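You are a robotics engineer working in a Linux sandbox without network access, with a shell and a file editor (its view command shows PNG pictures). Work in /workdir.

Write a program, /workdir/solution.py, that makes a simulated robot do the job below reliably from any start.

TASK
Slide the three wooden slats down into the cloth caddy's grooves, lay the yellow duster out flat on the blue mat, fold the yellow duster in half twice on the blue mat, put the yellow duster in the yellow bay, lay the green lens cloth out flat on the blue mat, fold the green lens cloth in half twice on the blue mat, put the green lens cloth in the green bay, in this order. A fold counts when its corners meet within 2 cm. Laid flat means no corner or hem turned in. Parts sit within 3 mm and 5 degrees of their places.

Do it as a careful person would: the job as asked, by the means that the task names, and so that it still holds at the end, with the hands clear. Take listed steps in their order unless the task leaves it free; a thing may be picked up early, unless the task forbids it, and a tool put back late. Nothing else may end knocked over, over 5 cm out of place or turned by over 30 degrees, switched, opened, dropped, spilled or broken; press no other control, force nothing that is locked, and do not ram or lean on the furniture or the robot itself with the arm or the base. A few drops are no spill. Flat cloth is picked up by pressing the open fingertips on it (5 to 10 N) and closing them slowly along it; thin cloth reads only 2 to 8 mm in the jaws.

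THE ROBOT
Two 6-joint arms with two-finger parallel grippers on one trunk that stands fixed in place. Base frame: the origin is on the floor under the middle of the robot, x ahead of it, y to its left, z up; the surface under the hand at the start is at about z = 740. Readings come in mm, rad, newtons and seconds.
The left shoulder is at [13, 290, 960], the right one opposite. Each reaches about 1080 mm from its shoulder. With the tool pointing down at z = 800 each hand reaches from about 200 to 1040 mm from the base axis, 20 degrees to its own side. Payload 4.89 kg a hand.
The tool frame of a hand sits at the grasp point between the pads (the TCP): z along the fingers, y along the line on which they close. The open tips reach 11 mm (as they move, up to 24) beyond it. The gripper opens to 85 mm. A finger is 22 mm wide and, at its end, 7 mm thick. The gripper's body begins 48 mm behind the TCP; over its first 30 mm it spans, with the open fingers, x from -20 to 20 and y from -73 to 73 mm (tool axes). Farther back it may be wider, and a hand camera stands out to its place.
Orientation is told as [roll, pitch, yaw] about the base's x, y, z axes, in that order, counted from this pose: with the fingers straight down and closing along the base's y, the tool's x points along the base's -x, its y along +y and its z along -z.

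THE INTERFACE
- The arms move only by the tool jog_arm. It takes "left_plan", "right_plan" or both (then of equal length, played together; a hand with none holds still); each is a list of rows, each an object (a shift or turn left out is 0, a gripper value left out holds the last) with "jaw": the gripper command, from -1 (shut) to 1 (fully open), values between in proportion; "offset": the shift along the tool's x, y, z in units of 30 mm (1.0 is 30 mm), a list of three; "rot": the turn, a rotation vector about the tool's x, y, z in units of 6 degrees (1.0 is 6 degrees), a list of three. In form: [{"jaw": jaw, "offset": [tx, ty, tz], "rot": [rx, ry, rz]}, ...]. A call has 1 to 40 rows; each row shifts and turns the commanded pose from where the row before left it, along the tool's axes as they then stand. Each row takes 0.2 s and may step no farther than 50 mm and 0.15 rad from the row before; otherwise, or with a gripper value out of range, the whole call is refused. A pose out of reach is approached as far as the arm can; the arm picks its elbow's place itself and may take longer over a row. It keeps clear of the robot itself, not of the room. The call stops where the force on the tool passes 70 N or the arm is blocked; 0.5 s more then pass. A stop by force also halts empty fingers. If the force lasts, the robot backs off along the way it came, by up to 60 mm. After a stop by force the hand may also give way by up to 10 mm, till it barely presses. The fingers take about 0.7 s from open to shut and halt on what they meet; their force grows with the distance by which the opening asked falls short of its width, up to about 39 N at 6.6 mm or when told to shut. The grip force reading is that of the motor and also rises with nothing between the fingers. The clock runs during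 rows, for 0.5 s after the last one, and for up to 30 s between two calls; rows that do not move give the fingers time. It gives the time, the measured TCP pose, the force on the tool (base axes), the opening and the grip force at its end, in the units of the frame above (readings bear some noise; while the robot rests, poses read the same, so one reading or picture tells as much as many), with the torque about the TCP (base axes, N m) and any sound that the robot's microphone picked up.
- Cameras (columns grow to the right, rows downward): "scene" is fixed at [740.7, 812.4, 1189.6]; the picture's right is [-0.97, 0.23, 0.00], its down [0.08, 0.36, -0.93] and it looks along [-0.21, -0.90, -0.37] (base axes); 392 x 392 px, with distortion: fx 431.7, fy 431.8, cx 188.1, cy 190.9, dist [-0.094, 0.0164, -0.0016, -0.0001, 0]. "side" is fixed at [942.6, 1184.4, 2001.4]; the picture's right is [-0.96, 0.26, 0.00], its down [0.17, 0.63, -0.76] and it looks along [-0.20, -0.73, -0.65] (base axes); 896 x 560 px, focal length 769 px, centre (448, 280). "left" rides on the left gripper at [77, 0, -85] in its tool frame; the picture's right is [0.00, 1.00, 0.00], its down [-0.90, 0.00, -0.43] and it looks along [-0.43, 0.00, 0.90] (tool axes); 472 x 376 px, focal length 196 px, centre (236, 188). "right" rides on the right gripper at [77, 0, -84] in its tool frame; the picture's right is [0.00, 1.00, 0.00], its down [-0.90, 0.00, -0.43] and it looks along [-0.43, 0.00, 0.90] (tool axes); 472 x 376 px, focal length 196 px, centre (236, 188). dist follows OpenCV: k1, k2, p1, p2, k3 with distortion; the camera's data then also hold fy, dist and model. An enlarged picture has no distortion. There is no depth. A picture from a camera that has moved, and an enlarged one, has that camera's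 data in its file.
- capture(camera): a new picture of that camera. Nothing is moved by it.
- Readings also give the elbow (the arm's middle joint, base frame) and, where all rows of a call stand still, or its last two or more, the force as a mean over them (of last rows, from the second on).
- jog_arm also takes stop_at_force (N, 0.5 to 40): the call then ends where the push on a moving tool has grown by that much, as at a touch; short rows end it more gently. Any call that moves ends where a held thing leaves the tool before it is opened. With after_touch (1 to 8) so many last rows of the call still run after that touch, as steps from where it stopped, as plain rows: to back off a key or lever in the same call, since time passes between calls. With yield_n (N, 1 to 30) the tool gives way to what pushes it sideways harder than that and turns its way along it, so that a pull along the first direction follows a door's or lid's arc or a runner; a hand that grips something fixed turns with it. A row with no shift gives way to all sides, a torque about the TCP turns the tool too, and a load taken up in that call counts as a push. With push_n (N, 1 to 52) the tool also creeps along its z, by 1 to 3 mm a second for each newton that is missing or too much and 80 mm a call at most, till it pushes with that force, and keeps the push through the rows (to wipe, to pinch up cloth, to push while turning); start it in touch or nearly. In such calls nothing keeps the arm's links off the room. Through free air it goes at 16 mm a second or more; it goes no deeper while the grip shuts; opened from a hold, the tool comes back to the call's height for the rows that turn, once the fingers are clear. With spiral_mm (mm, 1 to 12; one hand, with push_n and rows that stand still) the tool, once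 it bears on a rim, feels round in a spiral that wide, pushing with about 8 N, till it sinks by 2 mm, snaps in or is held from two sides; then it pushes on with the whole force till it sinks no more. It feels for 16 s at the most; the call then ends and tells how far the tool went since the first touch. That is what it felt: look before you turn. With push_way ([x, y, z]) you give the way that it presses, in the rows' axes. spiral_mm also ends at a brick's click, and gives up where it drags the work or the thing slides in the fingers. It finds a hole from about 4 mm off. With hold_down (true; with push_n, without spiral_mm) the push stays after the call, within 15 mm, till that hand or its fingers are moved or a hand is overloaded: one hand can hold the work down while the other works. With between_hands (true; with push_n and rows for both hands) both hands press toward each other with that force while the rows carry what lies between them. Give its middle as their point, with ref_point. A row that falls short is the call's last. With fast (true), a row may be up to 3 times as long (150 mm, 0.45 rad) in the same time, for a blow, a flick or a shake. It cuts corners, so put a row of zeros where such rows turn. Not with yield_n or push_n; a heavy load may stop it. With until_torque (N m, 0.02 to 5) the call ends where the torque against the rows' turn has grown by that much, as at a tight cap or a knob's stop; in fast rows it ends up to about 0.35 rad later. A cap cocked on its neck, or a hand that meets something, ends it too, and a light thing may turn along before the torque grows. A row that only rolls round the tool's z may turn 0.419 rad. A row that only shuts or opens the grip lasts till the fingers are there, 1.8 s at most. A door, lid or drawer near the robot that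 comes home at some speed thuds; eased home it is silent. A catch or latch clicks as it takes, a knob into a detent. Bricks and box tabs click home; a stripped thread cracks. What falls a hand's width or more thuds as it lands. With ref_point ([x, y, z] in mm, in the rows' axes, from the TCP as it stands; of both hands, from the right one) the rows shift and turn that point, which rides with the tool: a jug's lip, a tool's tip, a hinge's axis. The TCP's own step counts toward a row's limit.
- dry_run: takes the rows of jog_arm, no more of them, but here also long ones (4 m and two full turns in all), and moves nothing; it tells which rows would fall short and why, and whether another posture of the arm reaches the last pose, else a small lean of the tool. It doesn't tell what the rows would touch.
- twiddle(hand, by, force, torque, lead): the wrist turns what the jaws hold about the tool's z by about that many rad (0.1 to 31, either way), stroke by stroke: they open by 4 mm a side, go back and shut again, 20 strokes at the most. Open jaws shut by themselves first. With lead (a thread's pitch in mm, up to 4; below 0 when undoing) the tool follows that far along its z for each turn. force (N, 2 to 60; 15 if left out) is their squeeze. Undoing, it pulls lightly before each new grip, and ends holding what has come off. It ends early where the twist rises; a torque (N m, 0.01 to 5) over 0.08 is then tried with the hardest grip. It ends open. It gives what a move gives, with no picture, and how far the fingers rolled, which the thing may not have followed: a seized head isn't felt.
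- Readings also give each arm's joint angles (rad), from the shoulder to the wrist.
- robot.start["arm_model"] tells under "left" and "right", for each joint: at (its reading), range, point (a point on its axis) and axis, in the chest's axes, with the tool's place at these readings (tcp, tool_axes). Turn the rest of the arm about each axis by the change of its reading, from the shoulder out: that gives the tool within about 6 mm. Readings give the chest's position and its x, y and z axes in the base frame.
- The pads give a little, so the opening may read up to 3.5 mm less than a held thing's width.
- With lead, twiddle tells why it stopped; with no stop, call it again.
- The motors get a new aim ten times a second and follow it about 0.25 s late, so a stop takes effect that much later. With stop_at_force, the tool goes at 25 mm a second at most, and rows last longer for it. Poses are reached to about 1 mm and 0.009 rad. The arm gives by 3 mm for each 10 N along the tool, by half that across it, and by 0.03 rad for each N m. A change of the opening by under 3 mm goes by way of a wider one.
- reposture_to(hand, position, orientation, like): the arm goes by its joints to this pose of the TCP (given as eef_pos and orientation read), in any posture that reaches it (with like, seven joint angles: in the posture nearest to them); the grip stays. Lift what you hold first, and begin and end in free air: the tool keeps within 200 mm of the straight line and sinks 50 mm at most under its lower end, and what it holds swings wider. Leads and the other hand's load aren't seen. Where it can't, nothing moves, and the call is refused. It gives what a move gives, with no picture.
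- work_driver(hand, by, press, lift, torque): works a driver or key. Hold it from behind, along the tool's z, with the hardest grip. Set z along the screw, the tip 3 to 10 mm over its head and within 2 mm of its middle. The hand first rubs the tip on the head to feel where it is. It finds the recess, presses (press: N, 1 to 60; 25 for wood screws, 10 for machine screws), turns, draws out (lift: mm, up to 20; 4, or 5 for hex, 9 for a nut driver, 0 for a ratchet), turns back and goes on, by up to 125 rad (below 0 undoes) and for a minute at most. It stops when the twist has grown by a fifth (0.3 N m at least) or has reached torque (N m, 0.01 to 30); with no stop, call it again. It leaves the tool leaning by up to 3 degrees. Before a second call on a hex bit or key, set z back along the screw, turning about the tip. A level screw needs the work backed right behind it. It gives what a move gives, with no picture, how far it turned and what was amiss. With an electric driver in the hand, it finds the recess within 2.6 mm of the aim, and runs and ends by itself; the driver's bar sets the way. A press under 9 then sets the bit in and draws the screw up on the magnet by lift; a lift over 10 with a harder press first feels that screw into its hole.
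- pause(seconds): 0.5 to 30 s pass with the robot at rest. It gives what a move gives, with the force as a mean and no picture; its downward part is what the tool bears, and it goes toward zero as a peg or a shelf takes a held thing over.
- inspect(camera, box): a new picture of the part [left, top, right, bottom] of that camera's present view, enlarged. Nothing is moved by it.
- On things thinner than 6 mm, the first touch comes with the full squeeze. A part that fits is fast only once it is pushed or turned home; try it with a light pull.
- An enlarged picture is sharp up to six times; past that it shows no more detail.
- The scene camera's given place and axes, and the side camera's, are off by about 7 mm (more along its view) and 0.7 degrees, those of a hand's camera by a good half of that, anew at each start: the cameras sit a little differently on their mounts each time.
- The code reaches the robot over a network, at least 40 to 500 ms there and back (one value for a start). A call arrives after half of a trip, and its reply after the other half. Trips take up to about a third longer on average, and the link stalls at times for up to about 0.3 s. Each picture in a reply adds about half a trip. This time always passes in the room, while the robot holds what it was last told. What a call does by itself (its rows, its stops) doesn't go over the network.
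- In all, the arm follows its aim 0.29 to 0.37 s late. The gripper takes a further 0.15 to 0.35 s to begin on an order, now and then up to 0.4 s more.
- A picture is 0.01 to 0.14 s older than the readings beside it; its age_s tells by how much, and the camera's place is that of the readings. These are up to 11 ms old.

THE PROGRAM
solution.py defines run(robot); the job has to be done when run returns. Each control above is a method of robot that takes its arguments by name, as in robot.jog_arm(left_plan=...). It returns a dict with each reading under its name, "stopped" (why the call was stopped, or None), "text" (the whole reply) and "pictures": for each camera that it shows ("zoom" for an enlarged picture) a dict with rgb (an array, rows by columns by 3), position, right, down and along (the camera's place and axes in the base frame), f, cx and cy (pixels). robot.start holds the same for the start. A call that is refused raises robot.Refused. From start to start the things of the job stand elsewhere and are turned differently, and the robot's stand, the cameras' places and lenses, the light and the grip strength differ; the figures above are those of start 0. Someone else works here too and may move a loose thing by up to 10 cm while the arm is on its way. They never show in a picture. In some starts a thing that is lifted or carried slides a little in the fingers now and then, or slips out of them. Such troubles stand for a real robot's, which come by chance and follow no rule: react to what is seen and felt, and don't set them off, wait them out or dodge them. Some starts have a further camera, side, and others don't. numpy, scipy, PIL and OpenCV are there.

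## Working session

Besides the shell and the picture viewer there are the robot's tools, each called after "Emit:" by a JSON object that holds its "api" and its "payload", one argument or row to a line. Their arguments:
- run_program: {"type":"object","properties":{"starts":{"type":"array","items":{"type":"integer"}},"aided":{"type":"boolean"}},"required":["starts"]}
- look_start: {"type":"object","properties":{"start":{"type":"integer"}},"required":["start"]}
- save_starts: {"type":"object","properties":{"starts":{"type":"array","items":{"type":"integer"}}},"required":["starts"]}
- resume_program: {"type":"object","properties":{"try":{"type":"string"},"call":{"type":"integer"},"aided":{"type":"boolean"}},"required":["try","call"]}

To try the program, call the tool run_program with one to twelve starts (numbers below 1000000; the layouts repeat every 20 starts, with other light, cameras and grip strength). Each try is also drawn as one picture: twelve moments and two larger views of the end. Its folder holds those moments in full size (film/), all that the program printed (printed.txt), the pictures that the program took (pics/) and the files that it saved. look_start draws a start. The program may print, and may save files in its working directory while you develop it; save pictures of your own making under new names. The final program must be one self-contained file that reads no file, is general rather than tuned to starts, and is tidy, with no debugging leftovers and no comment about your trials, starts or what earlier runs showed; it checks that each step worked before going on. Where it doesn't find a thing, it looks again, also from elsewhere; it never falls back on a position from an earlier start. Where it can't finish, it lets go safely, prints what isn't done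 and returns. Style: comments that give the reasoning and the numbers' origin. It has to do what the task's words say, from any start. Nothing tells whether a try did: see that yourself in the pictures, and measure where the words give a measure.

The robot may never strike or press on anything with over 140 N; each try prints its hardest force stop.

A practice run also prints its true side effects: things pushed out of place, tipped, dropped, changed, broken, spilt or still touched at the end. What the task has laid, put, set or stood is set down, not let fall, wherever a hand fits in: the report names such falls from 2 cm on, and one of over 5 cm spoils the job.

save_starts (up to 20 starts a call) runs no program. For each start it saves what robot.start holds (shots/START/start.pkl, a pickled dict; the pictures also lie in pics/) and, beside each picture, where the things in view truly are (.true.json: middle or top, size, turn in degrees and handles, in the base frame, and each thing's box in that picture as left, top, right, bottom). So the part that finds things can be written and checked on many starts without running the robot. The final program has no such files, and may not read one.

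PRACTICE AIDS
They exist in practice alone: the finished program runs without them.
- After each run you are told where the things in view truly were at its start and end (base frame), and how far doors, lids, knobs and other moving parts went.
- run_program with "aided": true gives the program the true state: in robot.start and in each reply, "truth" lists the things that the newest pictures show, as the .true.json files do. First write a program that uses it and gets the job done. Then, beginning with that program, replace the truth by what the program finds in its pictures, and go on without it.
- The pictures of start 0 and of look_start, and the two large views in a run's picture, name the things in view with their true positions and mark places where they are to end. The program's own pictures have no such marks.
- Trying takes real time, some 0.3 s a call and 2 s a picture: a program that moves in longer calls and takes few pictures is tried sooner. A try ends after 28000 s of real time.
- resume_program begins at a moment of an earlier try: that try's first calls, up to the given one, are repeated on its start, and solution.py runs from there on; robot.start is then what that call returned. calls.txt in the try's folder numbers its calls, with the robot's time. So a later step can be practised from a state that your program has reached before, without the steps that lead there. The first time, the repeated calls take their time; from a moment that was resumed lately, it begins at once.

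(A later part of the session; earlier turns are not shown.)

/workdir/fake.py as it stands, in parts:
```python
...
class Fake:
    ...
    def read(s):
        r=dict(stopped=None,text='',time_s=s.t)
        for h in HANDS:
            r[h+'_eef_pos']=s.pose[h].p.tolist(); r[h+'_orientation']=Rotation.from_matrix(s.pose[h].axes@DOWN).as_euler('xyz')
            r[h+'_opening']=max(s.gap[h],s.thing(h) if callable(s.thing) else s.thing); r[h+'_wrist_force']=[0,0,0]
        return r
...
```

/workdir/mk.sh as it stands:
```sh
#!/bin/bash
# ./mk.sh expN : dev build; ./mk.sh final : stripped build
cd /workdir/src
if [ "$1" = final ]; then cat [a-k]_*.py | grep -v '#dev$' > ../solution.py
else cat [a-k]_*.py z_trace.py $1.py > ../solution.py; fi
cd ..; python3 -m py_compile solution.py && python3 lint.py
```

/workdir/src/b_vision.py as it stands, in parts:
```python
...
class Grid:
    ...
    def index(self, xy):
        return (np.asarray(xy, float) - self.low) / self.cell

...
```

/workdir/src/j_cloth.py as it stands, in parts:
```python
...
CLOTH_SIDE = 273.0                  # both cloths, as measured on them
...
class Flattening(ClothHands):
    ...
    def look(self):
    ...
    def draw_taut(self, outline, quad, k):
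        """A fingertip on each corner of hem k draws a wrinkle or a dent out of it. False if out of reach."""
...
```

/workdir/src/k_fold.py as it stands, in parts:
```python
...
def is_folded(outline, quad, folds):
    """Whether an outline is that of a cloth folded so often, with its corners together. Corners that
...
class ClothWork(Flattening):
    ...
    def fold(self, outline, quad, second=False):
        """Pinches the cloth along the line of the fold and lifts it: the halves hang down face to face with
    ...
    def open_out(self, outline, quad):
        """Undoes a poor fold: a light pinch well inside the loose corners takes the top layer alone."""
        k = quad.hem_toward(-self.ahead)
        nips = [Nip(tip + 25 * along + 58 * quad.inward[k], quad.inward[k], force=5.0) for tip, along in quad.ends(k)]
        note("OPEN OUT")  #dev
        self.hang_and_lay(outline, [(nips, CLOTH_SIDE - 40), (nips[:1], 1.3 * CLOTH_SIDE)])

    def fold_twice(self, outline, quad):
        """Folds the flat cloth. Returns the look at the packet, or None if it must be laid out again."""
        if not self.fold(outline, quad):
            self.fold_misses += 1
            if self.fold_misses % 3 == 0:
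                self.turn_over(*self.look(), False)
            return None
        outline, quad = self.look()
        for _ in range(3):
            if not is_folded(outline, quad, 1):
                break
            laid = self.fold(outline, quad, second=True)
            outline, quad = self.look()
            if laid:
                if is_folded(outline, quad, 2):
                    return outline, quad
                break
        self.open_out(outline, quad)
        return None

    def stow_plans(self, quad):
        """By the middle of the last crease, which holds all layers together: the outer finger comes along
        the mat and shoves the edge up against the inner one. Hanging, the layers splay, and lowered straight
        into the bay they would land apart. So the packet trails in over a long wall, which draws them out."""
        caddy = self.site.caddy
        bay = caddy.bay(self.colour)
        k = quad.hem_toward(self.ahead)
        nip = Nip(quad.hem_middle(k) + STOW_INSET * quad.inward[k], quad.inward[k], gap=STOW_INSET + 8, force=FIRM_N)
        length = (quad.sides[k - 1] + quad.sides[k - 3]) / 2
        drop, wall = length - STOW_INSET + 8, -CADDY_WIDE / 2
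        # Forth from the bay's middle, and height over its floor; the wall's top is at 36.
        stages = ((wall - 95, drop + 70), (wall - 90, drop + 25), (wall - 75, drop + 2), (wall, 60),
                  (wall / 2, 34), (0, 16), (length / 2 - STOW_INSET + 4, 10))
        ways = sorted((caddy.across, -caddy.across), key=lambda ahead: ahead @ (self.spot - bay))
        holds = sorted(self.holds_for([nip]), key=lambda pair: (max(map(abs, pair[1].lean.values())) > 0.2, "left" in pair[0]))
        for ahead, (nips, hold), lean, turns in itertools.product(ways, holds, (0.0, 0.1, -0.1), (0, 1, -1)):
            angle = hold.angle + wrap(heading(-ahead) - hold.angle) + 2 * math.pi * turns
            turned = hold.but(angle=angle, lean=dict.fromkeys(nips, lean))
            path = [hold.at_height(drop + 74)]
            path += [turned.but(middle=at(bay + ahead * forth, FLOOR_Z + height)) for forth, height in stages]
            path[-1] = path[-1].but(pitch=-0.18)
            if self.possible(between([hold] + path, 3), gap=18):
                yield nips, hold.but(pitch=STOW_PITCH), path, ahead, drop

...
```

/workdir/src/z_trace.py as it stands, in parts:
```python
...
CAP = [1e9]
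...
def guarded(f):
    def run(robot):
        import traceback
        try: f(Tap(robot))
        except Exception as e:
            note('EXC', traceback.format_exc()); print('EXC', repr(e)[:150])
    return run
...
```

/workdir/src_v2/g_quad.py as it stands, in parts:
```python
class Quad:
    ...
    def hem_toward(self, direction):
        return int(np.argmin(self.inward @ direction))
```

```bash
cd /workdir; cat src/exp23.py; cat fake.py | head -120; cat ev.py f2s.py lint.py
```

```text
# gap, force, inset, lean, mode
VARIANTS = [(38, 4, 14, .3, ''), (43, 8, 14, .3, ''), (43, 4, 12, 1e-3, ''), (43, 5, 14, .3, 'lead'), (43, 4, 14, .3, ''),
            (38, 8, 14, .3, ''), (43, 5, 14, .3, 'sym'), (43, 2.5, 14, .15, ''), (43, 7, 13, 1e-3, 'skim')]
def closeup(arms, hand, name):
    shot(arms, hand, name, (96, 140, 376, 260))
def trial(w, o, q, v, off, tag):
    global FOLD_GAP, LOOSE_INSET, LOOSE_LEAN
    arms = w.arms
    FOLD_GAP, force, LOOSE_INSET, LOOSE_LEAN, mode = v
    k = int(np.argmax(q.sides[:2]))
    wanted = w.crease_nips(o, q, k, True)
    gap, FOLD_GAP = FOLD_GAP, 38.0
    for nip in wanted:
        nip.xy = nip.xy + off * nip.closing
        if nip.lean is None and LOOSE_LEAN < .1: nip.lean = .42
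    nips, hold = next(w.holds_for(wanted), (None, None))
    if hold is None or not w.reach(o, nips, hold): return note('NOHOLD')
    loose = max(nips, key=lambda h: nips[h].inward @ w.ahead); tied = other(loose)
    w.press(force); arms.play({h: [arms.aim[h]] * 2 for h in nips}, push_n=force)
    G = list(np.linspace(gap, 0, int(gap / 3.2) + 1)[1:]) + [0.0] * 3
    gaps = {tied: G + [0.0] * 2, loose: [gap] * 2 + G} if mode == 'lead' else dict.fromkeys(nips, G)
    if mode == 'sym': w.outer = dict.fromkeys(nips, 0.0); w.hold = hold.but(middle=hold.middle - at(wanted[0].closing * gap / 2, 0))
    if mode == 'skim':
        base = {tied: arms.aim[tied].raised(-2), loose: arms.aim[loose].raised(4)}
        arms.move(base, speed=20, still=1)
    for part, name in ((slice(0, 6), 'half'), (slice(6, None), None)):
        if mode == 'skim':
            arms.play({h: [base[h].moved(at(nips[h].closing * (gap - g) / 2, tip_length(g) - tip_length(gap))) for g in G[part]] for h in nips}, dict.fromkeys(nips, G[part]))
        else:
            w.work_jaws({h: g[part] for h, g in gaps.items()}, force)
        if name: closeup(arms, loose, tag + name); F = (arms.force(loose)[2], arms.force(tied)[2])
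    before = arms.opening(loose), arms.opening(tied)
    w.go([w.hold.at_height(20)], speed=50)
    closeup(arms, loose, tag + 'up')
    note('RESULT', tag, v, off, np.array(F), before, (arms.opening(loose), arms.opening(tied)))
    w.go([w.hold.at_height(5)], speed=50)
    arms.play({h: [arms.aim[h]] * 3 for h in nips}, push_n=4)
    w.work_jaws({h: list(np.linspace(0, gap + 12, 11)[1:]) + [gap + 12] * 2 for h in nips}, 4)
    w.withdraw()
def run(robot):
    n = start_number()
    CAP[0] = 720
    arms = Arms(robot); site = Site(arms); site.locate()
    SlatWork(site).run()
    w = ClothWork(site, YELLOW); t = 0
    while True:
        o, q = w.lay_flat()
        if not w.fold(o, q): continue
        o, q = w.look()
        first = True
        while True:
            good = is_folded(o, q, 1) and np.sort(q.sides)[2] > 266
            for sense in (-1, 1):
                if not good and not first and o.area > 0.4 * 273 ** 2 and q.sides[q.hem_toward(sense * w.ahead)] > 200:
                    w.draw_taut(o, q, q.hem_toward(sense * w.ahead))
                    o, q = w.look(); good = is_folded(o, q, 1) and np.sort(q.sides)[2] > 264
            if not good and not (abs(q.sides.min() - 136) < 14 and np.sort(q.sides)[2] > 255 and q.skew < 7 and o.area > 0.46 * 273 ** 2):
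                w.open_out(o, q); break
            i = (n + t) % 9
            trial(w, o, q, VARIANTS[i], (0, 39, -39, 19.5, -19.5)[t % 5], 'T%02dV%d' % (t, i)); t += 1; first = False
            o, q = w.look()
run = guarded(run)
import pickle,sys,numpy as np,os,json,glob,math,time
os.makedirs('/tmp/fk',exist_ok=True); os.chdir('/tmp/fk'); sys.path.insert(0,'/workdir')
import solution as S
from solution import *
def truth(n):
    T={}
    for f in glob.glob('/workdir/shots/%d/pics/*.true.json'%n):
        for t in json.load(open(f))['things']: T[t['name']+(str(t['centre']) if 'slat' in t['name'] else '')]=t
    return T
class Fake:
    class Refused(Exception): pass
    def __init__(s,n):
        s.start=pickle.load(open('/workdir/shots/%d/start.pkl'%n,'rb')); T=truth(n)
        s.pose={h:Pose(s.start[h+'_eef_pos'],DOWN) for h in HANDS}; s.gap=dict.fromkeys(HANDS,85.); s.t=0; s.thing=3.4
        s.mat=Mat(np.array(T['blue mat']['top'][:2]),1300,540,math.radians(T['blue mat']['yaw']))
        y,g=np.array(T['yellow bay']['top'][:2]),np.array(T['green bay']['top'][:2]); s.caddy=Caddy((y+g)/2,heading(g-y))
        s.slats=[Slat.standing(t['centre'][:2],math.radians(t['yaw'])) for k,t in T.items() if 'slat' in k]
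        s.polys=[]; s.inbay=None; s.worst=99; s.spare=99
    def read(s):
        r=dict(stopped=None,text='',time_s=s.t)
        for h in HANDS:
            r[h+'_eef_pos']=s.pose[h].p.tolist(); r[h+'_orientation']=Rotation.from_matrix(s.pose[h].axes@DOWN).as_euler('xyz')
            r[h+'_opening']=max(s.gap[h],s.thing(h) if callable(s.thing) else s.thing); r[h+'_wrist_force']=[0,0,0]
        return r
    def jog_arm(s,left_plan=None,right_plan=None,**k):
        n=len(left_plan or right_plan); assert 1<=n<=40
        for i in range(n):
            for h,pl in(('left',left_plan),('right',right_plan)):
                if pl:
                    assert len(pl)==n
                    row=pl[i]; o=np.array(row.get('offset',[0,0,0]))*30; r=np.array(row.get('rot',[0,0,0]))*math.radians(6)
                    assert norm(o)<=50 and norm(r)<=0.15,(o,r)
                    p=s.pose[h]; s.pose[h]=Pose(p.p+p.axes@o,p.axes@turn(r))
                    if 'jaw' in row: s.gap[h]=(row['jaw']+1)/2*85
            P={h:Posture(h,s.pose[h]) for h in HANDS}; g=P['left'].gap_to(P['right']); sp=min(p.spare for p in P.values())
            if g<min(s.worst,0) or sp<min(s.spare,-8): print('   tight t=%.0f'%s.t,round(g),round(sp),s.pose['left'].p,s.pose['right'].p)
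            s.worst=min(s.worst,g); s.spare=min(s.spare,sp)
        s.t+=n*.2+.7; return s.read()
    def pic(s,h,box=None):
        p=s.pose[h]; f,cx,cy,W,H=196.,236.,188.,472,376
        if box: k=2; f*=k; cx=(cx-box[0])*k; cy=(cy-box[1])*k; W,H=(box[2]-box[0])*k,(box[3]-box[1])*k
        c=dict(position=p.p+p.axes@[77,0,-85],right=p.axes@[0,1,0],down=p.axes@unit([-.9,0,-.43]),along=p.axes@unit([-.43,0,.9]),f=f,cx=cx,cy=cy,rgb=np.zeros((H,W,3),np.uint8))
        v=View(c,np.zeros(6),False); px=np.stack(np.indices((H,W))[::-1],-1)
        im=c['rgb']; im[:]=(170,130,90); P=v.on_level(px,740); im[s.mat.room(P)>0]=(85,115,140)
        P=v.on_level(px,741.5)[...,:2]
        for poly,col in s.polys:
            ins=np.ones((H,W),bool)
            for a,b in zip(poly,np.roll(poly,-1,0)): ins&=(P-a)@left_of(b-a)>0
            im[ins]=col
        P=v.on_level(px,744); im[s.caddy.distance(P)<0]=(200,195,178)
        for col,rgb in((YELLOW,(220,175,28)),(GREEN,(55,130,75))):
            im[np.abs((P[...,:2]-s.caddy.bay(col))@np.array([s.caddy.along,s.caddy.across]).T).max(-1)<80]=rgb
        if s.inbay: im[np.abs((P[...,:2]-s.caddy.bay(s.inbay[0]))@np.array([s.caddy.along,s.caddy.across]).T).max(-1)<70]=s.inbay[1]
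        rays=v.rays(px)
        for sl in s.slats:
            o=(v.place-sl.centre)@sl.axes; d=rays@sl.axes+1e-9; t1,t2=(-SLAT_SIZE/2-o)/d,(SLAT_SIZE/2-o)/d
            a,b=np.minimum(t1,t2).max(-1),np.maximum(t1,t2).min(-1); im[(a<b)&(a>0)]=(180,125,82)
        c['rgb']=cv2.GaussianBlur(im,(0,0),.6); return c
    def capture(s,camera): return dict(s.read(),pictures={camera:s.pic(camera)})
    def inspect(s,camera,box): return dict(s.read(),pictures={'zoom':s.pic(camera if camera in HANDS else 'left',box if camera in HANDS else (0,0,20,20))})
def rect(mid,ang,a,b):
    u,v=way(ang),left_of(way(ang)); return np.array([mid-u*a/2-v*b/2,mid+u*a/2-v*b/2,mid+u*a/2+v*b/2,mid-u*a/2+v*b/2])
def setup(n):
    r=Fake(n); arms=Arms(r); site=Site(arms); site.mat=arms.mat=r.mat; site.caddy=r.caddy; return r,arms,site
def cloth_test(n,colour,extra=False):
    r,arms,site=setup(n); r.slats=[seated_slat(r.caddy,k) for k in(1,0,-1)]
    rgb=(200,155,45) if colour==YELLOW else (60,115,65)
    w=ClothWork(site,colour); m=r.mat.middle
    r.polys=[(rect(m+(-110,160),.5,150,170),rgb)] if colour==YELLOW else [(rect(m+(-80,-530),.2,230,110),rgb)]
    state=[0]
    def after(name,f):
        g=getattr(w,name)
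        def h(*a,**k):
            out=g(*a,**k); f(*a,**k); return out
        setattr(w,name,h)
    def laid(*a,**k):
        state[0]+=1; p=rect(w.spot,heading(w.ahead),*{1:(235,273),2:(240,273)}.get(state[0],(273,273)))
        if state[0]==3:
            p=rect(w.spot,heading(w.ahead),273,259)
        r.polys=[(p,rgb)]
    after('hang_and_lay',laid); after('pinch',lambda: r.polys.__setitem__(slice(None),[(rect(m,0,1,1),rgb)]))
    after('draw_taut',lambda *a:r.polys.__setitem__(0,(rect(w.spot,heading(w.ahead),273,273),rgb)))
    after('fold',lambda o,q,second=None:r.polys.__setitem__(0,(rect(w.spot,heading(w.ahead),*((137,141) if second else (141,273))),rgb)))
    after('carry_to_bay',lambda *a:(r.polys.clear(),setattr(r,'inbay',(colour,rgb))))
    w.run()
    if extra: w.fetch_from_bay(); r.polys=[(rect(w.spot,heading(w.ahead),137,141),rgb)]; w.open_out(*w.look())
    arms.clear_hands()
    print(n,colour,'ok t=%.0f looks %d'%(r.t,w.looks),round(r.worst),round(r.spare))
if __name__=='__main__':
    for n in map(int,sys.argv[1:]):
        for c in(YELLOW,GREEN):
            t=time.time(); note('=====',n,c); cloth_test(n,c,c==YELLOW)
import sys,re,glob
for d in sorted(glob.glob('runs/%s*'%sys.argv[1])):
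    out=[]
    for l in open(d+'/log.txt'):
        if not l.startswith('#'): continue
        m=re.match(r'#t=(\d+) (.*)',l); t,s=m.group(1),m.group(2)
        if s.startswith('spot'): out.append('\n   [%s]'%t)
        elif s.startswith('outline'):
            w=s.split(); out.append(('v' if w[1]=='down' else '')+'%d'%round(100*float(w[2])))
        elif s.startswith('pinched'):
            v=[float(x) for x in re.findall(r'[\d.]+',s.split(']')[-2])]
            out.append(('|' if len(v)==2 else '!') if min(v)>1.25 else 'x')
        elif s.startswith('FLAT'): out.append(' FLAT ')
        elif s.startswith('folded'): out.append(' F%s:%s '%(s.split()[1],s.split()[-1]))
        elif s.startswith('OPEN'): out.append('OPEN ')
        elif s.startswith('draw taut'): out.append('~')
        elif s.startswith('lying'): out.append('(%s)'%s.split()[-1])
        elif s.startswith('tip out'): out.append('^%s'%s.split()[3])
        elif s.startswith('rehang'): out.append('R')
        elif s.startswith('IN BAY'): out.append(' BAY(%s,%s,%s)@%s '%(*s.split()[2:5],t))
        elif s.startswith(('TROUBLE','NO ','FETCH','LOST','TRAVEL')): out.append(' <%s> '%s[:22].strip())
    print(d[5:],''.join(out))
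import sys,glob,re
for b in sys.argv[1:]:
  for d in sorted(glob.glob('runs/%s*'%b)):
    L=[l.strip() for l in open(d+'/log.txt') if l.startswith('#')]
    for i,l in enumerate(L):
        if re.search(r' fold (\(|True)',l):
            prev=[x for x in L[:i] if 'folded 1' in x][-1]
            nx=L[i+1:i+7]; pin=[x for x in nx if 'pinched' in x]; f=[x for x in nx if 'folded' in x]; ly=[x for x in nx if 'lying' in x]
            if pin and f: print(d[5:],re.search(r'fold (\(.*?\)|True \d+)',l).group(1),re.search(r'\[.*?\]',prev).group(0),pin[0].split('pinched')[1].replace("'",''),ly and ly[0].split('lying')[1],'F'+f[0].split()[2],re.search(r'\[.*?\]',f[0]).group(0),f[0].split()[-1])
import ast,builtins,symtable
src=open('/workdir/solution.py').read()
top=symtable.symtable(src,'s','exec')
g={s.get_name() for s in top.get_symbols() if s.is_assigned() or s.is_imported() or s.is_namespace()}
used=set()
def walk(t):
    for s in t.get_symbols():
        if s.is_referenced() and (s.is_global() or t is top):
            used.add(s.get_name())
            if s.get_name() not in g and not hasattr(builtins,s.get_name()): print('UNDEFINED',s.get_name(),'in',t.get_name())
    for c in t.get_children(): walk(c)
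walk(top)
print('unused globals',sorted(n for n in g-used if not n.startswith('_')))
tree=ast.parse(src)
defs={n.name for n in ast.walk(tree) if isinstance(n,ast.FunctionDef)}
stores={n.attr for n in ast.walk(tree) if isinstance(n,ast.Attribute) and isinstance(n.ctx,ast.Store)}
loads={n.attr for n in ast.walk(tree) if isinstance(n,ast.Attribute) and isinstance(n.ctx,ast.Load)}
own={n.attr for n in ast.walk(tree) if isinstance(n,ast.Attribute) and isinstance(n.ctx,ast.Load) and (isinstance(n.value,ast.Name) and n.value.id in('self','arms','site','caddy','quad','outline','hold','slat','held','nip','view','pose','grid') or isinstance(n.value,ast.Attribute) and n.value.attr in('arms','site','caddy','hold','mat'))}
print('unknown attrs',sorted(own-defs-stores))
print('unused attrs',sorted(a for a in (defs|stores)-loads-used if not a.startswith('_')))
print(len(src.splitlines()),'lines; longest',max(map(len,src.splitlines())))
```

```bash
cd /workdir; cat src/b_vision.py src/c_things.py src/e_site.py
```

```text
# ---------------------------------------------------------------- seeing

FREE_ROWS = 204                     # above this row a hand's picture never shows its fingers
MIDDLE_BOX = (108, 0, 364, FREE_ROWS)   # that band's middle, in the picture's own proportions
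UNSEEN, MAT, YELLOW, GREEN, WOOD, WHITE, OTHER = range(7)


def chroma(rgb):
    """log(R/G) and log(B/G): a shadow hardly changes them."""
    rgb = np.asarray(rgb, np.float32) + 3.0
    return np.log(rgb[..., 0] / rgb[..., 1]), np.log(rgb[..., 2] / rgb[..., 1])


def colour_classes(rgb):
    """Limits lie halfway between the clusters of (log R/G, log B/G), which a colour cast
    shifts by about 0.1: mat (-0.3, 0.15), yellow (0.23, -1.0 to -1.6), green (-0.55, -0.5),
    wood (0.35, -0.4), white (0.05, -0.13)."""
    u, v = chroma(rgb)
    label = np.full(u.shape, OTHER, np.uint8)
    label[(np.abs(u - 0.02) < 0.14) & (v < 0.03) & (v > -0.45) & (rgb.max(axis=-1) > 60)] = WHITE
    label[(u < -0.06) & (v - u > 0.12) & (v > -0.2)] = MAT
    label[(u > 0.16) & (u < 0.7) & (v < -0.15) & (v < -0.55 * u)] = WOOD
    label[(u > -0.1) & (v < -0.4) & (v < -0.2 - 2.1 * u)] = YELLOW
    label[(u < -0.22) & (v < -0.2)] = GREEN
    return label


class View:
    """A hand camera's picture. `mount` is how the camera really sits against its given place:
    a shift (mm) and a turn (rad) in the camera's own axes."""

    def __init__(self, picture, mount, crop, balance=(1, 1, 1)):
        rgb = picture["rgb"][:FREE_ROWS] if crop else picture["rgb"]
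        self.rgb = cv2.GaussianBlur(rgb.astype(np.float32), (0, 0), 0.6) * np.float32(balance)
        self.f, self.cx, self.cy = picture["f"], picture["cx"], picture["cy"]
        self.given_place = np.array(picture["position"], float)
        axes = np.array([picture["right"], picture["down"], picture["along"]], float).T
        self.given_axes = Rotation.from_matrix(axes).as_matrix()
        self.remount(mount)

    def remount(self, mount):
        self.place = self.given_place + self.given_axes @ mount[:3]
        self.axes = self.given_axes @ turn(mount[3:])

    def project(self, points):
        """Array indices (column, row); a pixel's middle is half a pixel past its index."""
        local = (np.asarray(points, float) - self.place) @ self.axes
        depth = np.maximum(local[..., 2], 1e-3)
        return np.stack([self.cx - 0.5 + self.f * local[..., 0] / depth,
                         self.cy - 0.5 + self.f * local[..., 1] / depth], axis=-1)

    def rays(self, pixels):
        pixels = np.asarray(pixels, float)
        local = np.stack([(pixels[..., 0] + 0.5 - self.cx) / self.f,
                          (pixels[..., 1] + 0.5 - self.cy) / self.f,
                          np.ones(pixels.shape[:-1])], axis=-1)
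        return local @ self.axes.T

    def on_level(self, pixels, z):
        rays = self.rays(pixels)
        return self.place + rays * ((z - self.place[2]) / rays[..., 2])[..., None]

    def sample(self, pixels):
        """Colours at a 2-D array of pixels, and which of them lie in the picture."""
        pixels = np.asarray(pixels, np.float32)
        h, w = self.rgb.shape[:2]
        inside = ((pixels[..., 0] >= 0.5) & (pixels[..., 0] <= w - 1.5)
                  & (pixels[..., 1] >= 0.5) & (pixels[..., 1] <= h - 1.5))
        return cv2.remap(self.rgb, pixels[..., 0], pixels[..., 1], cv2.INTER_LINEAR), inside

    def classes_at(self, points):
        rgb, inside = self.sample(self.project(points))
        return np.where(inside, colour_classes(rgb), UNSEEN).astype(np.uint8)

    def crossings(self, points, outward, reach, inner, outer):
        """Looks along `outward` through each point (3-D) for the nearest change from colour class
        `inner` to one of `outer`. Returns the points' indices and the changes' pixels."""
        steps = np.linspace(-reach, reach, 41)
        pixels = self.project(points[:, None] + steps[None, :, None] * outward[:, None])
        rgb, inside = self.sample(pixels)
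        label = np.where(inside, colour_classes(rgb), UNSEEN)
        found, where = [], []
        for i in np.flatnonzero(inside[:, 20]):
            edges = np.flatnonzero(np.diff(np.r_[0, label[i] == inner, 0]))
            runs = [(a, b - 1) for a, b in zip(edges[::2], edges[1::2]) if b - a >= 4 and b <= 37]
            if not runs:
                continue
            first, last = min(runs, key=lambda run: abs(run[1] - 20))
            # The edge is where the colour is halfway between those 2.5 px to either side.
            span = int(np.clip(round(2.5 / max(norm(pixels[i, 1] - pixels[i, 0]), 1e-6)), 2, 14))
            lo, hi = max(last - span, first), min(last + span + 1, 40)
            if label[i, hi] not in outer:
                continue
            light = rgb[i, lo:hi + 1] ** 2.2 - rgb[i, lo] ** 2.2    # blur mixes light, not grey levels
            share = light @ light[-1] / (light[-1] @ light[-1] + 1e-6)
            k = int(np.argmax(share >= 0.5))
            if k == 0:
                continue
            s = (0.5 - share[k - 1]) / (share[k] - share[k - 1])
            found.append(i)
            where.append(pixels[i, lo + k - 1] + s * (pixels[i, lo + k] - pixels[i, lo + k - 1]))
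        return np.array(found, int), np.array(where, float).reshape(-1, 2)


class Grid:
    """A level patch of the table as an image: rows run along x, columns along y."""

    def __init__(self, low, high, cell):
        self.low, self.cell = np.array(low, float), float(cell)
        self.shape = tuple(np.ceil((np.array(high) - self.low) / cell).astype(int))

    @classmethod
    def around(cls, middle, half, cell):
        return cls(np.array(middle[:2]) - half, np.array(middle[:2]) + half, cell)

    def points(self, z):
        i, j = np.indices(self.shape)
        return np.stack([self.low[0] + i * self.cell, self.low[1] + j * self.cell,
                         np.full(self.shape, float(z))], axis=-1)

    def xy(self, index):
        return self.low + np.asarray(index, float) * self.cell

    def index(self, xy):
        return (np.asarray(xy, float) - self.low) / self.cell

    def value(self, image, xy):
        i = np.rint(self.index(xy)).astype(int)
        return image[np.clip(i[..., 0], 0, self.shape[0] - 1), np.clip(i[..., 1], 0, self.shape[1] - 1)]

    def classes(self, views, z):
        """Each cell's colour class at height z, from the view that looks down on it most steeply."""
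        points = self.points(z)
        label = np.zeros(self.shape, np.uint8)
        best = np.full(self.shape, np.inf)
        for view in views:
            seen = view.classes_at(points)
            slant = np.hypot(*(points[..., :2] - view.place[:2]).transpose(2, 0, 1)) / (view.place[2] - z)
            better = (seen != UNSEEN) & (slant < best)
            label[better], best[better] = seen[better], slant[better]
        return label

    def blobs(self, mask, least):
        """The mask's connected parts of at least `least` mm^2, largest first."""
        parts, count = ndimage.label(mask)
        areas = ndimage.sum(mask, parts, np.arange(1, count + 1)) * self.cell ** 2
        return [parts == k + 1 for k in np.argsort(-areas) if areas[k] >= least]

    def box(self, mask):
        """The smallest rectangle round a mask: middle, long side, short side, the long side's heading."""
        (x, y), (a, b), degrees = cv2.minAreaRect(self.xy(np.argwhere(mask)).astype(np.float32))
        angle = math.radians(degrees) + (0 if a >= b else math.pi / 2)
        return np.array([x, y]), max(a, b) + self.cell, min(a, b) + self.cell, wrap(angle, math.pi)


def opened(mask, cells):
    return cv2.morphologyEx(mask.astype(np.uint8), cv2.MORPH_OPEN,
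                            cv2.getStructuringElement(cv2.MORPH_ELLIPSE, (cells, cells))) > 0


def closed(mask, cells):
    return cv2.morphologyEx(mask.astype(np.uint8), cv2.MORPH_CLOSE,
                            cv2.getStructuringElement(cv2.MORPH_ELLIPSE, (cells, cells))) > 0


def grown(mask, cells):
    return ndimage.distance_transform_edt(~mask) <= cells


# ---------------------------------------------------------------- mat, caddy and slats

TABLE_Z = 740.0                     # from the robot's description
# The caddy and the slats, as measured on the things themselves (mm).
CADDY_LONG, CADDY_WIDE, CADDY_HIGH, CADDY_FLOOR = 398.0, 188.0, 40.0, 4.0
BAY_PITCH, BAY, LINER = 188.0, 176.0, 160.0     # groove to groove; side of a bay; side of its coloured liner
SLAT_LONG, SLAT_THICK, SLAT_HIGH = 179.0, 12.0, 46.0
FLOOR_Z, RIM_Z = TABLE_Z + CADDY_FLOOR, TABLE_Z + CADDY_HIGH
WHOLE_TABLE = Grid((100, -800), (1100, 900), 3.0)


class Mat:
    def __init__(self, middle, long, wide, angle):
        self.middle, self.long, self.wide = middle, long, wide
        self.along = way(angle) * np.sign(way(angle)[1])    # toward the robot's left
        self.across = -left_of(self.along)                  # away from the robot

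    def room(self, xy):
        """How far points lie inside the mat's edge."""
        d = np.asarray(xy)[..., :2] - self.middle
        return np.minimum(self.long / 2 - np.abs(d @ self.along), self.wide / 2 - np.abs(d @ self.across))


class Caddy:
    def __init__(self, middle, angle):
        self.middle, self.angle = np.array(middle, float), float(angle)
        self.along = way(angle)                 # from the yellow bay to the green one
        self.across = left_of(self.along)

    def bay(self, colour):
        return self.middle + self.along * BAY_PITCH / 2 * (1 if colour == GREEN else -1)

    def groove(self, k):
        """The middle of the pair of grooves k = -1, 0 or 1."""
        return self.middle + self.along * BAY_PITCH * k

    def distance(self, xy):
        """How far points lie outside the caddy (below 0 inside)."""
        d = np.asarray(xy)[..., :2] - self.middle
        return np.maximum(np.abs(d @ self.along) - CADDY_LONG / 2, np.abs(d @ self.across) - CADDY_WIDE / 2)


def find_mat(views):
    parts = WHOLE_TABLE.blobs(opened(WHOLE_TABLE.classes(views, TABLE_Z) == MAT, 3), 30000)
    return Mat(*WHOLE_TABLE.box(np.any(parts, axis=0))) if parts else None


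def find_caddy(views, mat):
    """A yellow and a green patch, one bay apart, with white between and beside them."""
    grid = WHOLE_TABLE
    label = grid.classes(views, FLOOR_Z)
    on_mat = mat.room(grid.points(0)) > -40
    patches = {c: [grid.box(b)[0] for b in grid.blobs(opened((label == c) & on_mat, 5), 0.4 * LINER ** 2)]
               for c in (YELLOW, GREEN)}
    for yellow in patches[YELLOW]:
        for green in patches[GREEN]:
            if abs(norm(green - yellow) - BAY_PITCH) < 25:
                return Caddy((yellow + green) / 2, heading(green - yellow))
    return None


def liner_edges(caddy, view, reach, colours):
    """Pixels on the liners' straight edges, each with its edge's outward normal and distance
    in the caddy's own axes."""
    axes = np.array([caddy.along, caddy.across])
    pixels, lines = [], []
    for colour in colours:
        centre = axes @ (caddy.bay(colour) - caddy.middle)
        for normal in np.array([(1, 0), (-1, 0), (0, 1), (0, -1)], float):
            local = centre + normal * LINER / 2 + np.outer(np.linspace(-62, 62, 17), left_of(normal))
            points = np.c_[caddy.middle + local @ axes, np.full(len(local), FLOOR_Z)]
            # A wall or a slat hides the edge next to it from a camera that is beyond it.
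            toward = view.place - points
            rise = (toward[:, :2] @ (normal @ axes)) / toward[:, 2] * (CADDY_HIGH + 6)
            points = points[rise < 4.0]
            if len(points):
                outward = np.tile(at(normal @ axes, 0), (len(points), 1))
                _, found = view.crossings(points, outward, reach, colour, (WHITE, WOOD, OTHER))
                pixels.extend(found)
                lines.extend([(*normal, centre @ normal + LINER / 2)] * len(found))
    return np.array(pixels).reshape(-1, 2), np.array(lines).reshape(-1, 3)


def fit_caddy(caddy, views, mount, free_caddy=True, free_mount=False, colours=(YELLOW, GREEN)):
    """Fits the caddy's place, or the camera's seat on its mount, or both, to the liners' edges.
    Returns the caddy, the mount and the edges' scatter in mm (inf if too few were seen)."""
    free = np.array([free_caddy] * 3 + [free_mount] * 6)
    scale = np.array([1, 1, 0.01, 1, 1, 1, 0.004, 0.004, 0.004])
    state = np.r_[caddy.middle, caddy.angle, mount]

    def apply(values):
        state[free] = values * scale[free]
        for view in views:
            view.remount(state[3:])
        return Caddy(state[:2], state[2])

    def misfit(values, edges):
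        now = apply(values)
        axes = np.array([now.along, now.across])
        off = [np.sum((view.on_level(pixels, FLOOR_Z)[:, :2] - now.middle) @ axes.T * lines[:, :2], axis=1)
               - lines[:, 2] for view, (pixels, lines) in zip(views, edges)]
        # The mount is off by some 4 mm and 0.4 degrees: a weak pull toward the given one.
        return np.concatenate(off + [0.3 * state[3:] / np.array([4, 4, 4, 0.007, 0.007, 0.007])])

    for reach in (18.0, 8.0, 5.0):
        caddy = apply(state[free] / scale[free])
        edges = [liner_edges(caddy, view, reach, colours) for view in views]
        lines = np.concatenate([e[1] for e in edges])
        if len(lines) < 24 or np.abs(lines[:, :2]).sum(axis=0).min() < 6:
            return caddy, state[3:].copy(), math.inf
        result = optimize.least_squares(misfit, state[free] / scale[free], args=(edges,),
                                        loss="cauchy", f_scale=reach / 14)
        caddy = apply(result.x)
    return caddy, state[3:].copy(), 1.48 * float(np.median(np.abs(result.fun[:-6])))


# ---------------------------------------------------------------- the work place

class Site:
    """Finds the mat and the caddy, and trues the hand cameras up on the caddy's liners."""

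    def __init__(self, arms):
        self.arms = arms
        self.mat = self.caddy = None
        self.views = {h: [] for h in HANDS}

    def all_views(self):
        return self.views["left"] + self.views["right"]

    def survey(self, height=1120.0):
        """Both hands look down on the table from near and from far."""
        self.views = {h: [] for h in HANDS}
        rows = (400.0, 690.0) if self.mat is None else (self.mat.middle[0] - 90, min(self.mat.middle[0] + 130, 740))
        for x in rows:
            self.arms.travel({h: Pose((x, 200 * SIDE[h], height), tool_axes()) for h in HANDS},
                             gaps=dict.fromkeys(HANDS, FULL_OPEN), still=1)
            for hand in HANDS:
                self.views[hand].append(self.arms.look(hand))
        return self.all_views()

    def locate(self):
        for height in (1120.0, 1200.0, 1050.0):
            views = self.survey(height)
            self.mat = self.arms.mat = find_mat(views)
            self.caddy = self.mat and find_caddy(views, self.mat)
            if self.caddy is not None and self.calibrate():
                self.mat = self.arms.mat = find_mat(views) or self.mat
                return
        raise Trouble("the mat with the caddy wasn't found")

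    def calibrate(self):
        """Views from opposite sides part the camera's offset from the caddy's place; views from
        its two ends part the camera's twist from the caddy's."""
        arms, quarter = self.arms, math.pi / 2
        views = {h: list(self.views[h]) for h in HANDS}
        spots = {"left": ((0, -quarter, 290), (-60, 0, 380)),
                 "right": ((90, quarter, 240), (-90, quarter, 240), (0, 0, 400), (-90, -quarter, 240), (90, -quarter, 240))}
        for hand in HANDS:
            for along, yaw, height in spots[hand]:
                pose = arms.view_pose(hand, at(self.caddy.middle + along * self.caddy.along, FLOOR_Z), height, (yaw,))
                if pose is not None:
                    arms.travel({hand: pose}, still=2)
                    views[hand].append(arms.look(hand))
        for hand in ("right", "left"):
            caddy, mount, scatter = fit_caddy(self.caddy, views[hand], arms.mount[hand], hand == "right", True)
            note("calibrated", hand, caddy.middle, round(math.degrees(caddy.angle), 2), mount[:3], np.degrees(mount[3:]), round(scatter, 2))  #dev
            # Six times the stated error of a mount can only be a false fit.
            if scatter > 0.8 or norm(mount[:3]) > 25 or norm(mount[3:]) > 0.04:
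                return False
            self.caddy, arms.mount[hand] = caddy, mount
            # The floor between the liners is the white that takes out each camera's colour cast.
            strip = np.c_[caddy.middle + np.linspace(-50, 50, 21)[:, None] * caddy.across, np.full(21, FLOOR_Z)]
            whites = [rgb[inside] for rgb, inside in (v.sample(v.project(strip[None])) for v in views[hand])]
            white = np.median(np.concatenate(whites), axis=0)
            gain = np.clip(white[1] / white * np.exp([0.03, 0.0, -0.11]), 0.8, 1.25)
            arms.balance[hand] = arms.balance[hand] * gain
            for view in views[hand]:
                view.rgb *= gain.astype(np.float32)
        return True

    def check_caddy(self, view, colours=(YELLOW, GREEN)):
        """Brings the caddy's place up to date from a view of the right hand. False if it isn't there."""
        caddy, _, scatter = fit_caddy(self.caddy, [view], self.arms.mount["right"], colours=colours)
        note("caddy", caddy.middle, round(math.degrees(caddy.angle), 2), round(scatter, 2))  #dev
        if scatter < 0.9:
            self.caddy = caddy
        return scatter < 0.9

    def see_caddy(self, place, height, colours=(YELLOW, GREEN), yaw=0.0):
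        """Looks down on the spot `place` mm along the caddy and brings the caddy's place up to date
        from the liners of these colours. If it has been moved, it is sought from higher up."""
        for above in (560, 640, None):
            view = self.arms.look_at(at(self.caddy.middle + place * self.caddy.along, FLOOR_Z), height,
                                     ("right",), None, yaws=(yaw, 0.0))
            if self.check_caddy(view, colours):
                return view
            if above:
                wide = self.arms.look_at(at(self.caddy.middle, FLOOR_Z), above, ("right",), None, yaws=(-math.pi / 2, 0.0))
                self.caddy = find_caddy([wide], self.mat) or self.caddy
        raise Trouble("the caddy wasn't found again")

    def free_map(self, *ignored):
        """How far each spot of WHOLE_TABLE is from the things of the last survey, leaving out those
        of the `ignored` colours. The mat's edge counts less and the caddy more than other things."""
        points = WHOLE_TABLE.points(TABLE_Z)
        on_mat = self.mat.room(points)
        label = WHOLE_TABLE.classes(self.all_views(), TABLE_Z)
        things = opened(~np.isin(label, (MAT, UNSEEN) + ignored), 7) & (on_mat > 15)
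        things[0, 0] = True
        return np.minimum.reduce([on_mat + 25, self.caddy.distance(points) - 15,
                                  ndimage.distance_transform_edt(~things) * WHOLE_TABLE.cell])
```

```bash
cd /workdir; python3 - <<'E'
p='src/k_fold.py'; s=open(p).read()
old=s[s.index("        outline, quad = self.look()\n        for _ in range(3):\n            if not is_folded(outline, quad, 1):"):s.index("    def stow_plans")]
new='''        outline, quad = self.look()
        for _ in range(4):
            # A ridge left by a pinch shortens the long sides, and would keep the corners from meeting.
            for side in (-self.ahead, self.ahead):
                k = quad.hem_toward(side)
                if (8 < CLOTH_SIDE - quad.sides[k] < 60 and abs(quad.sides[k - 1] - CLOTH_SIDE / 2) < 12
                        and self.draw_taut(outline, quad, k)):
                    outline, quad = self.look()
            if not is_folded(outline, quad, 1):
                break
            laid = self.fold(outline, quad, second=True)
            outline, quad = self.look()
            if laid:
                if is_folded(outline, quad, 2):
                    return outline, quad
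                break
        self.open_out(outline, quad)
        return None

'''
s=s.replace(old,new); open(p,'w').write(s)
E
cat > src/exp24.py <<'E'
_run = run
def run(robot):
    CAP[0] = 1500
    _run(robot)
run = guarded(run)
E
./mk.sh exp24 && (for n in 0 13 1; do timeout 500 python3 fake.py $n & done; wait); nproc
```

```text
unused globals ['GO_ON', 'start_number']
unknown attrs ['hand']
unused attrs ['above', 'apply', 'loss', 'misfit', 'mix', 'nips_at', 'offer', 'outlines', 'placed', 'start_number', 'wood_within']
2370 lines; longest 192
   tight t=235 -4 115 [551.8 146.4 907.2] [611.6  85.9 907.9]
   tight t=235 -6 93 [547.6 147.6 897.7] [621.9 108.2 898.2]
0 2 ok t=283 looks 8 -6 23
0 3 ok t=206 looks 7 28 12
1 2 ok t=284 looks 8 11 5
1 3 ok t=163 looks 6 36 14
   tight t=235 -4 115 [551.8 146.4 907.2] [611.6  85.9 907.9]
   tight t=235 -6 93 [547.6 147.6 897.7] [621.9 108.2 898.2]
13 2 ok t=284 looks 8 -6 23
13 3 ok t=207 looks 7 28 12
2
```

```bash
cd /workdir; grep -n "\.hand\b" src/[a-k]_*.py | head -5; grep -n "hand = \"right\"\|    hand = " src/g_slat_work.py | head
```

```text
src/g_slat_work.py:207:            if self.arms.can(self.hand, self.entry_pose(held, k, 0, FLOOR_Z, 0), self.entry_pose(held, k, 0, RIM_Z + 22, RIM_TIP)):
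src/g_slat_work.py:219:        poses = [p for p in poses if self.arms.can(self.hand, p, p.raised(120))]
src/g_slat_work.py:220:        return min(poses, key=lambda p: abs(Posture(self.hand, p).roll + 0.6), default=None)
src/g_slat_work.py:225:        arms, hand = self.arms, self.hand
src/g_slat_work.py:252:            if self.arms.can(self.hand, *path):
164:    hand = "right"
```

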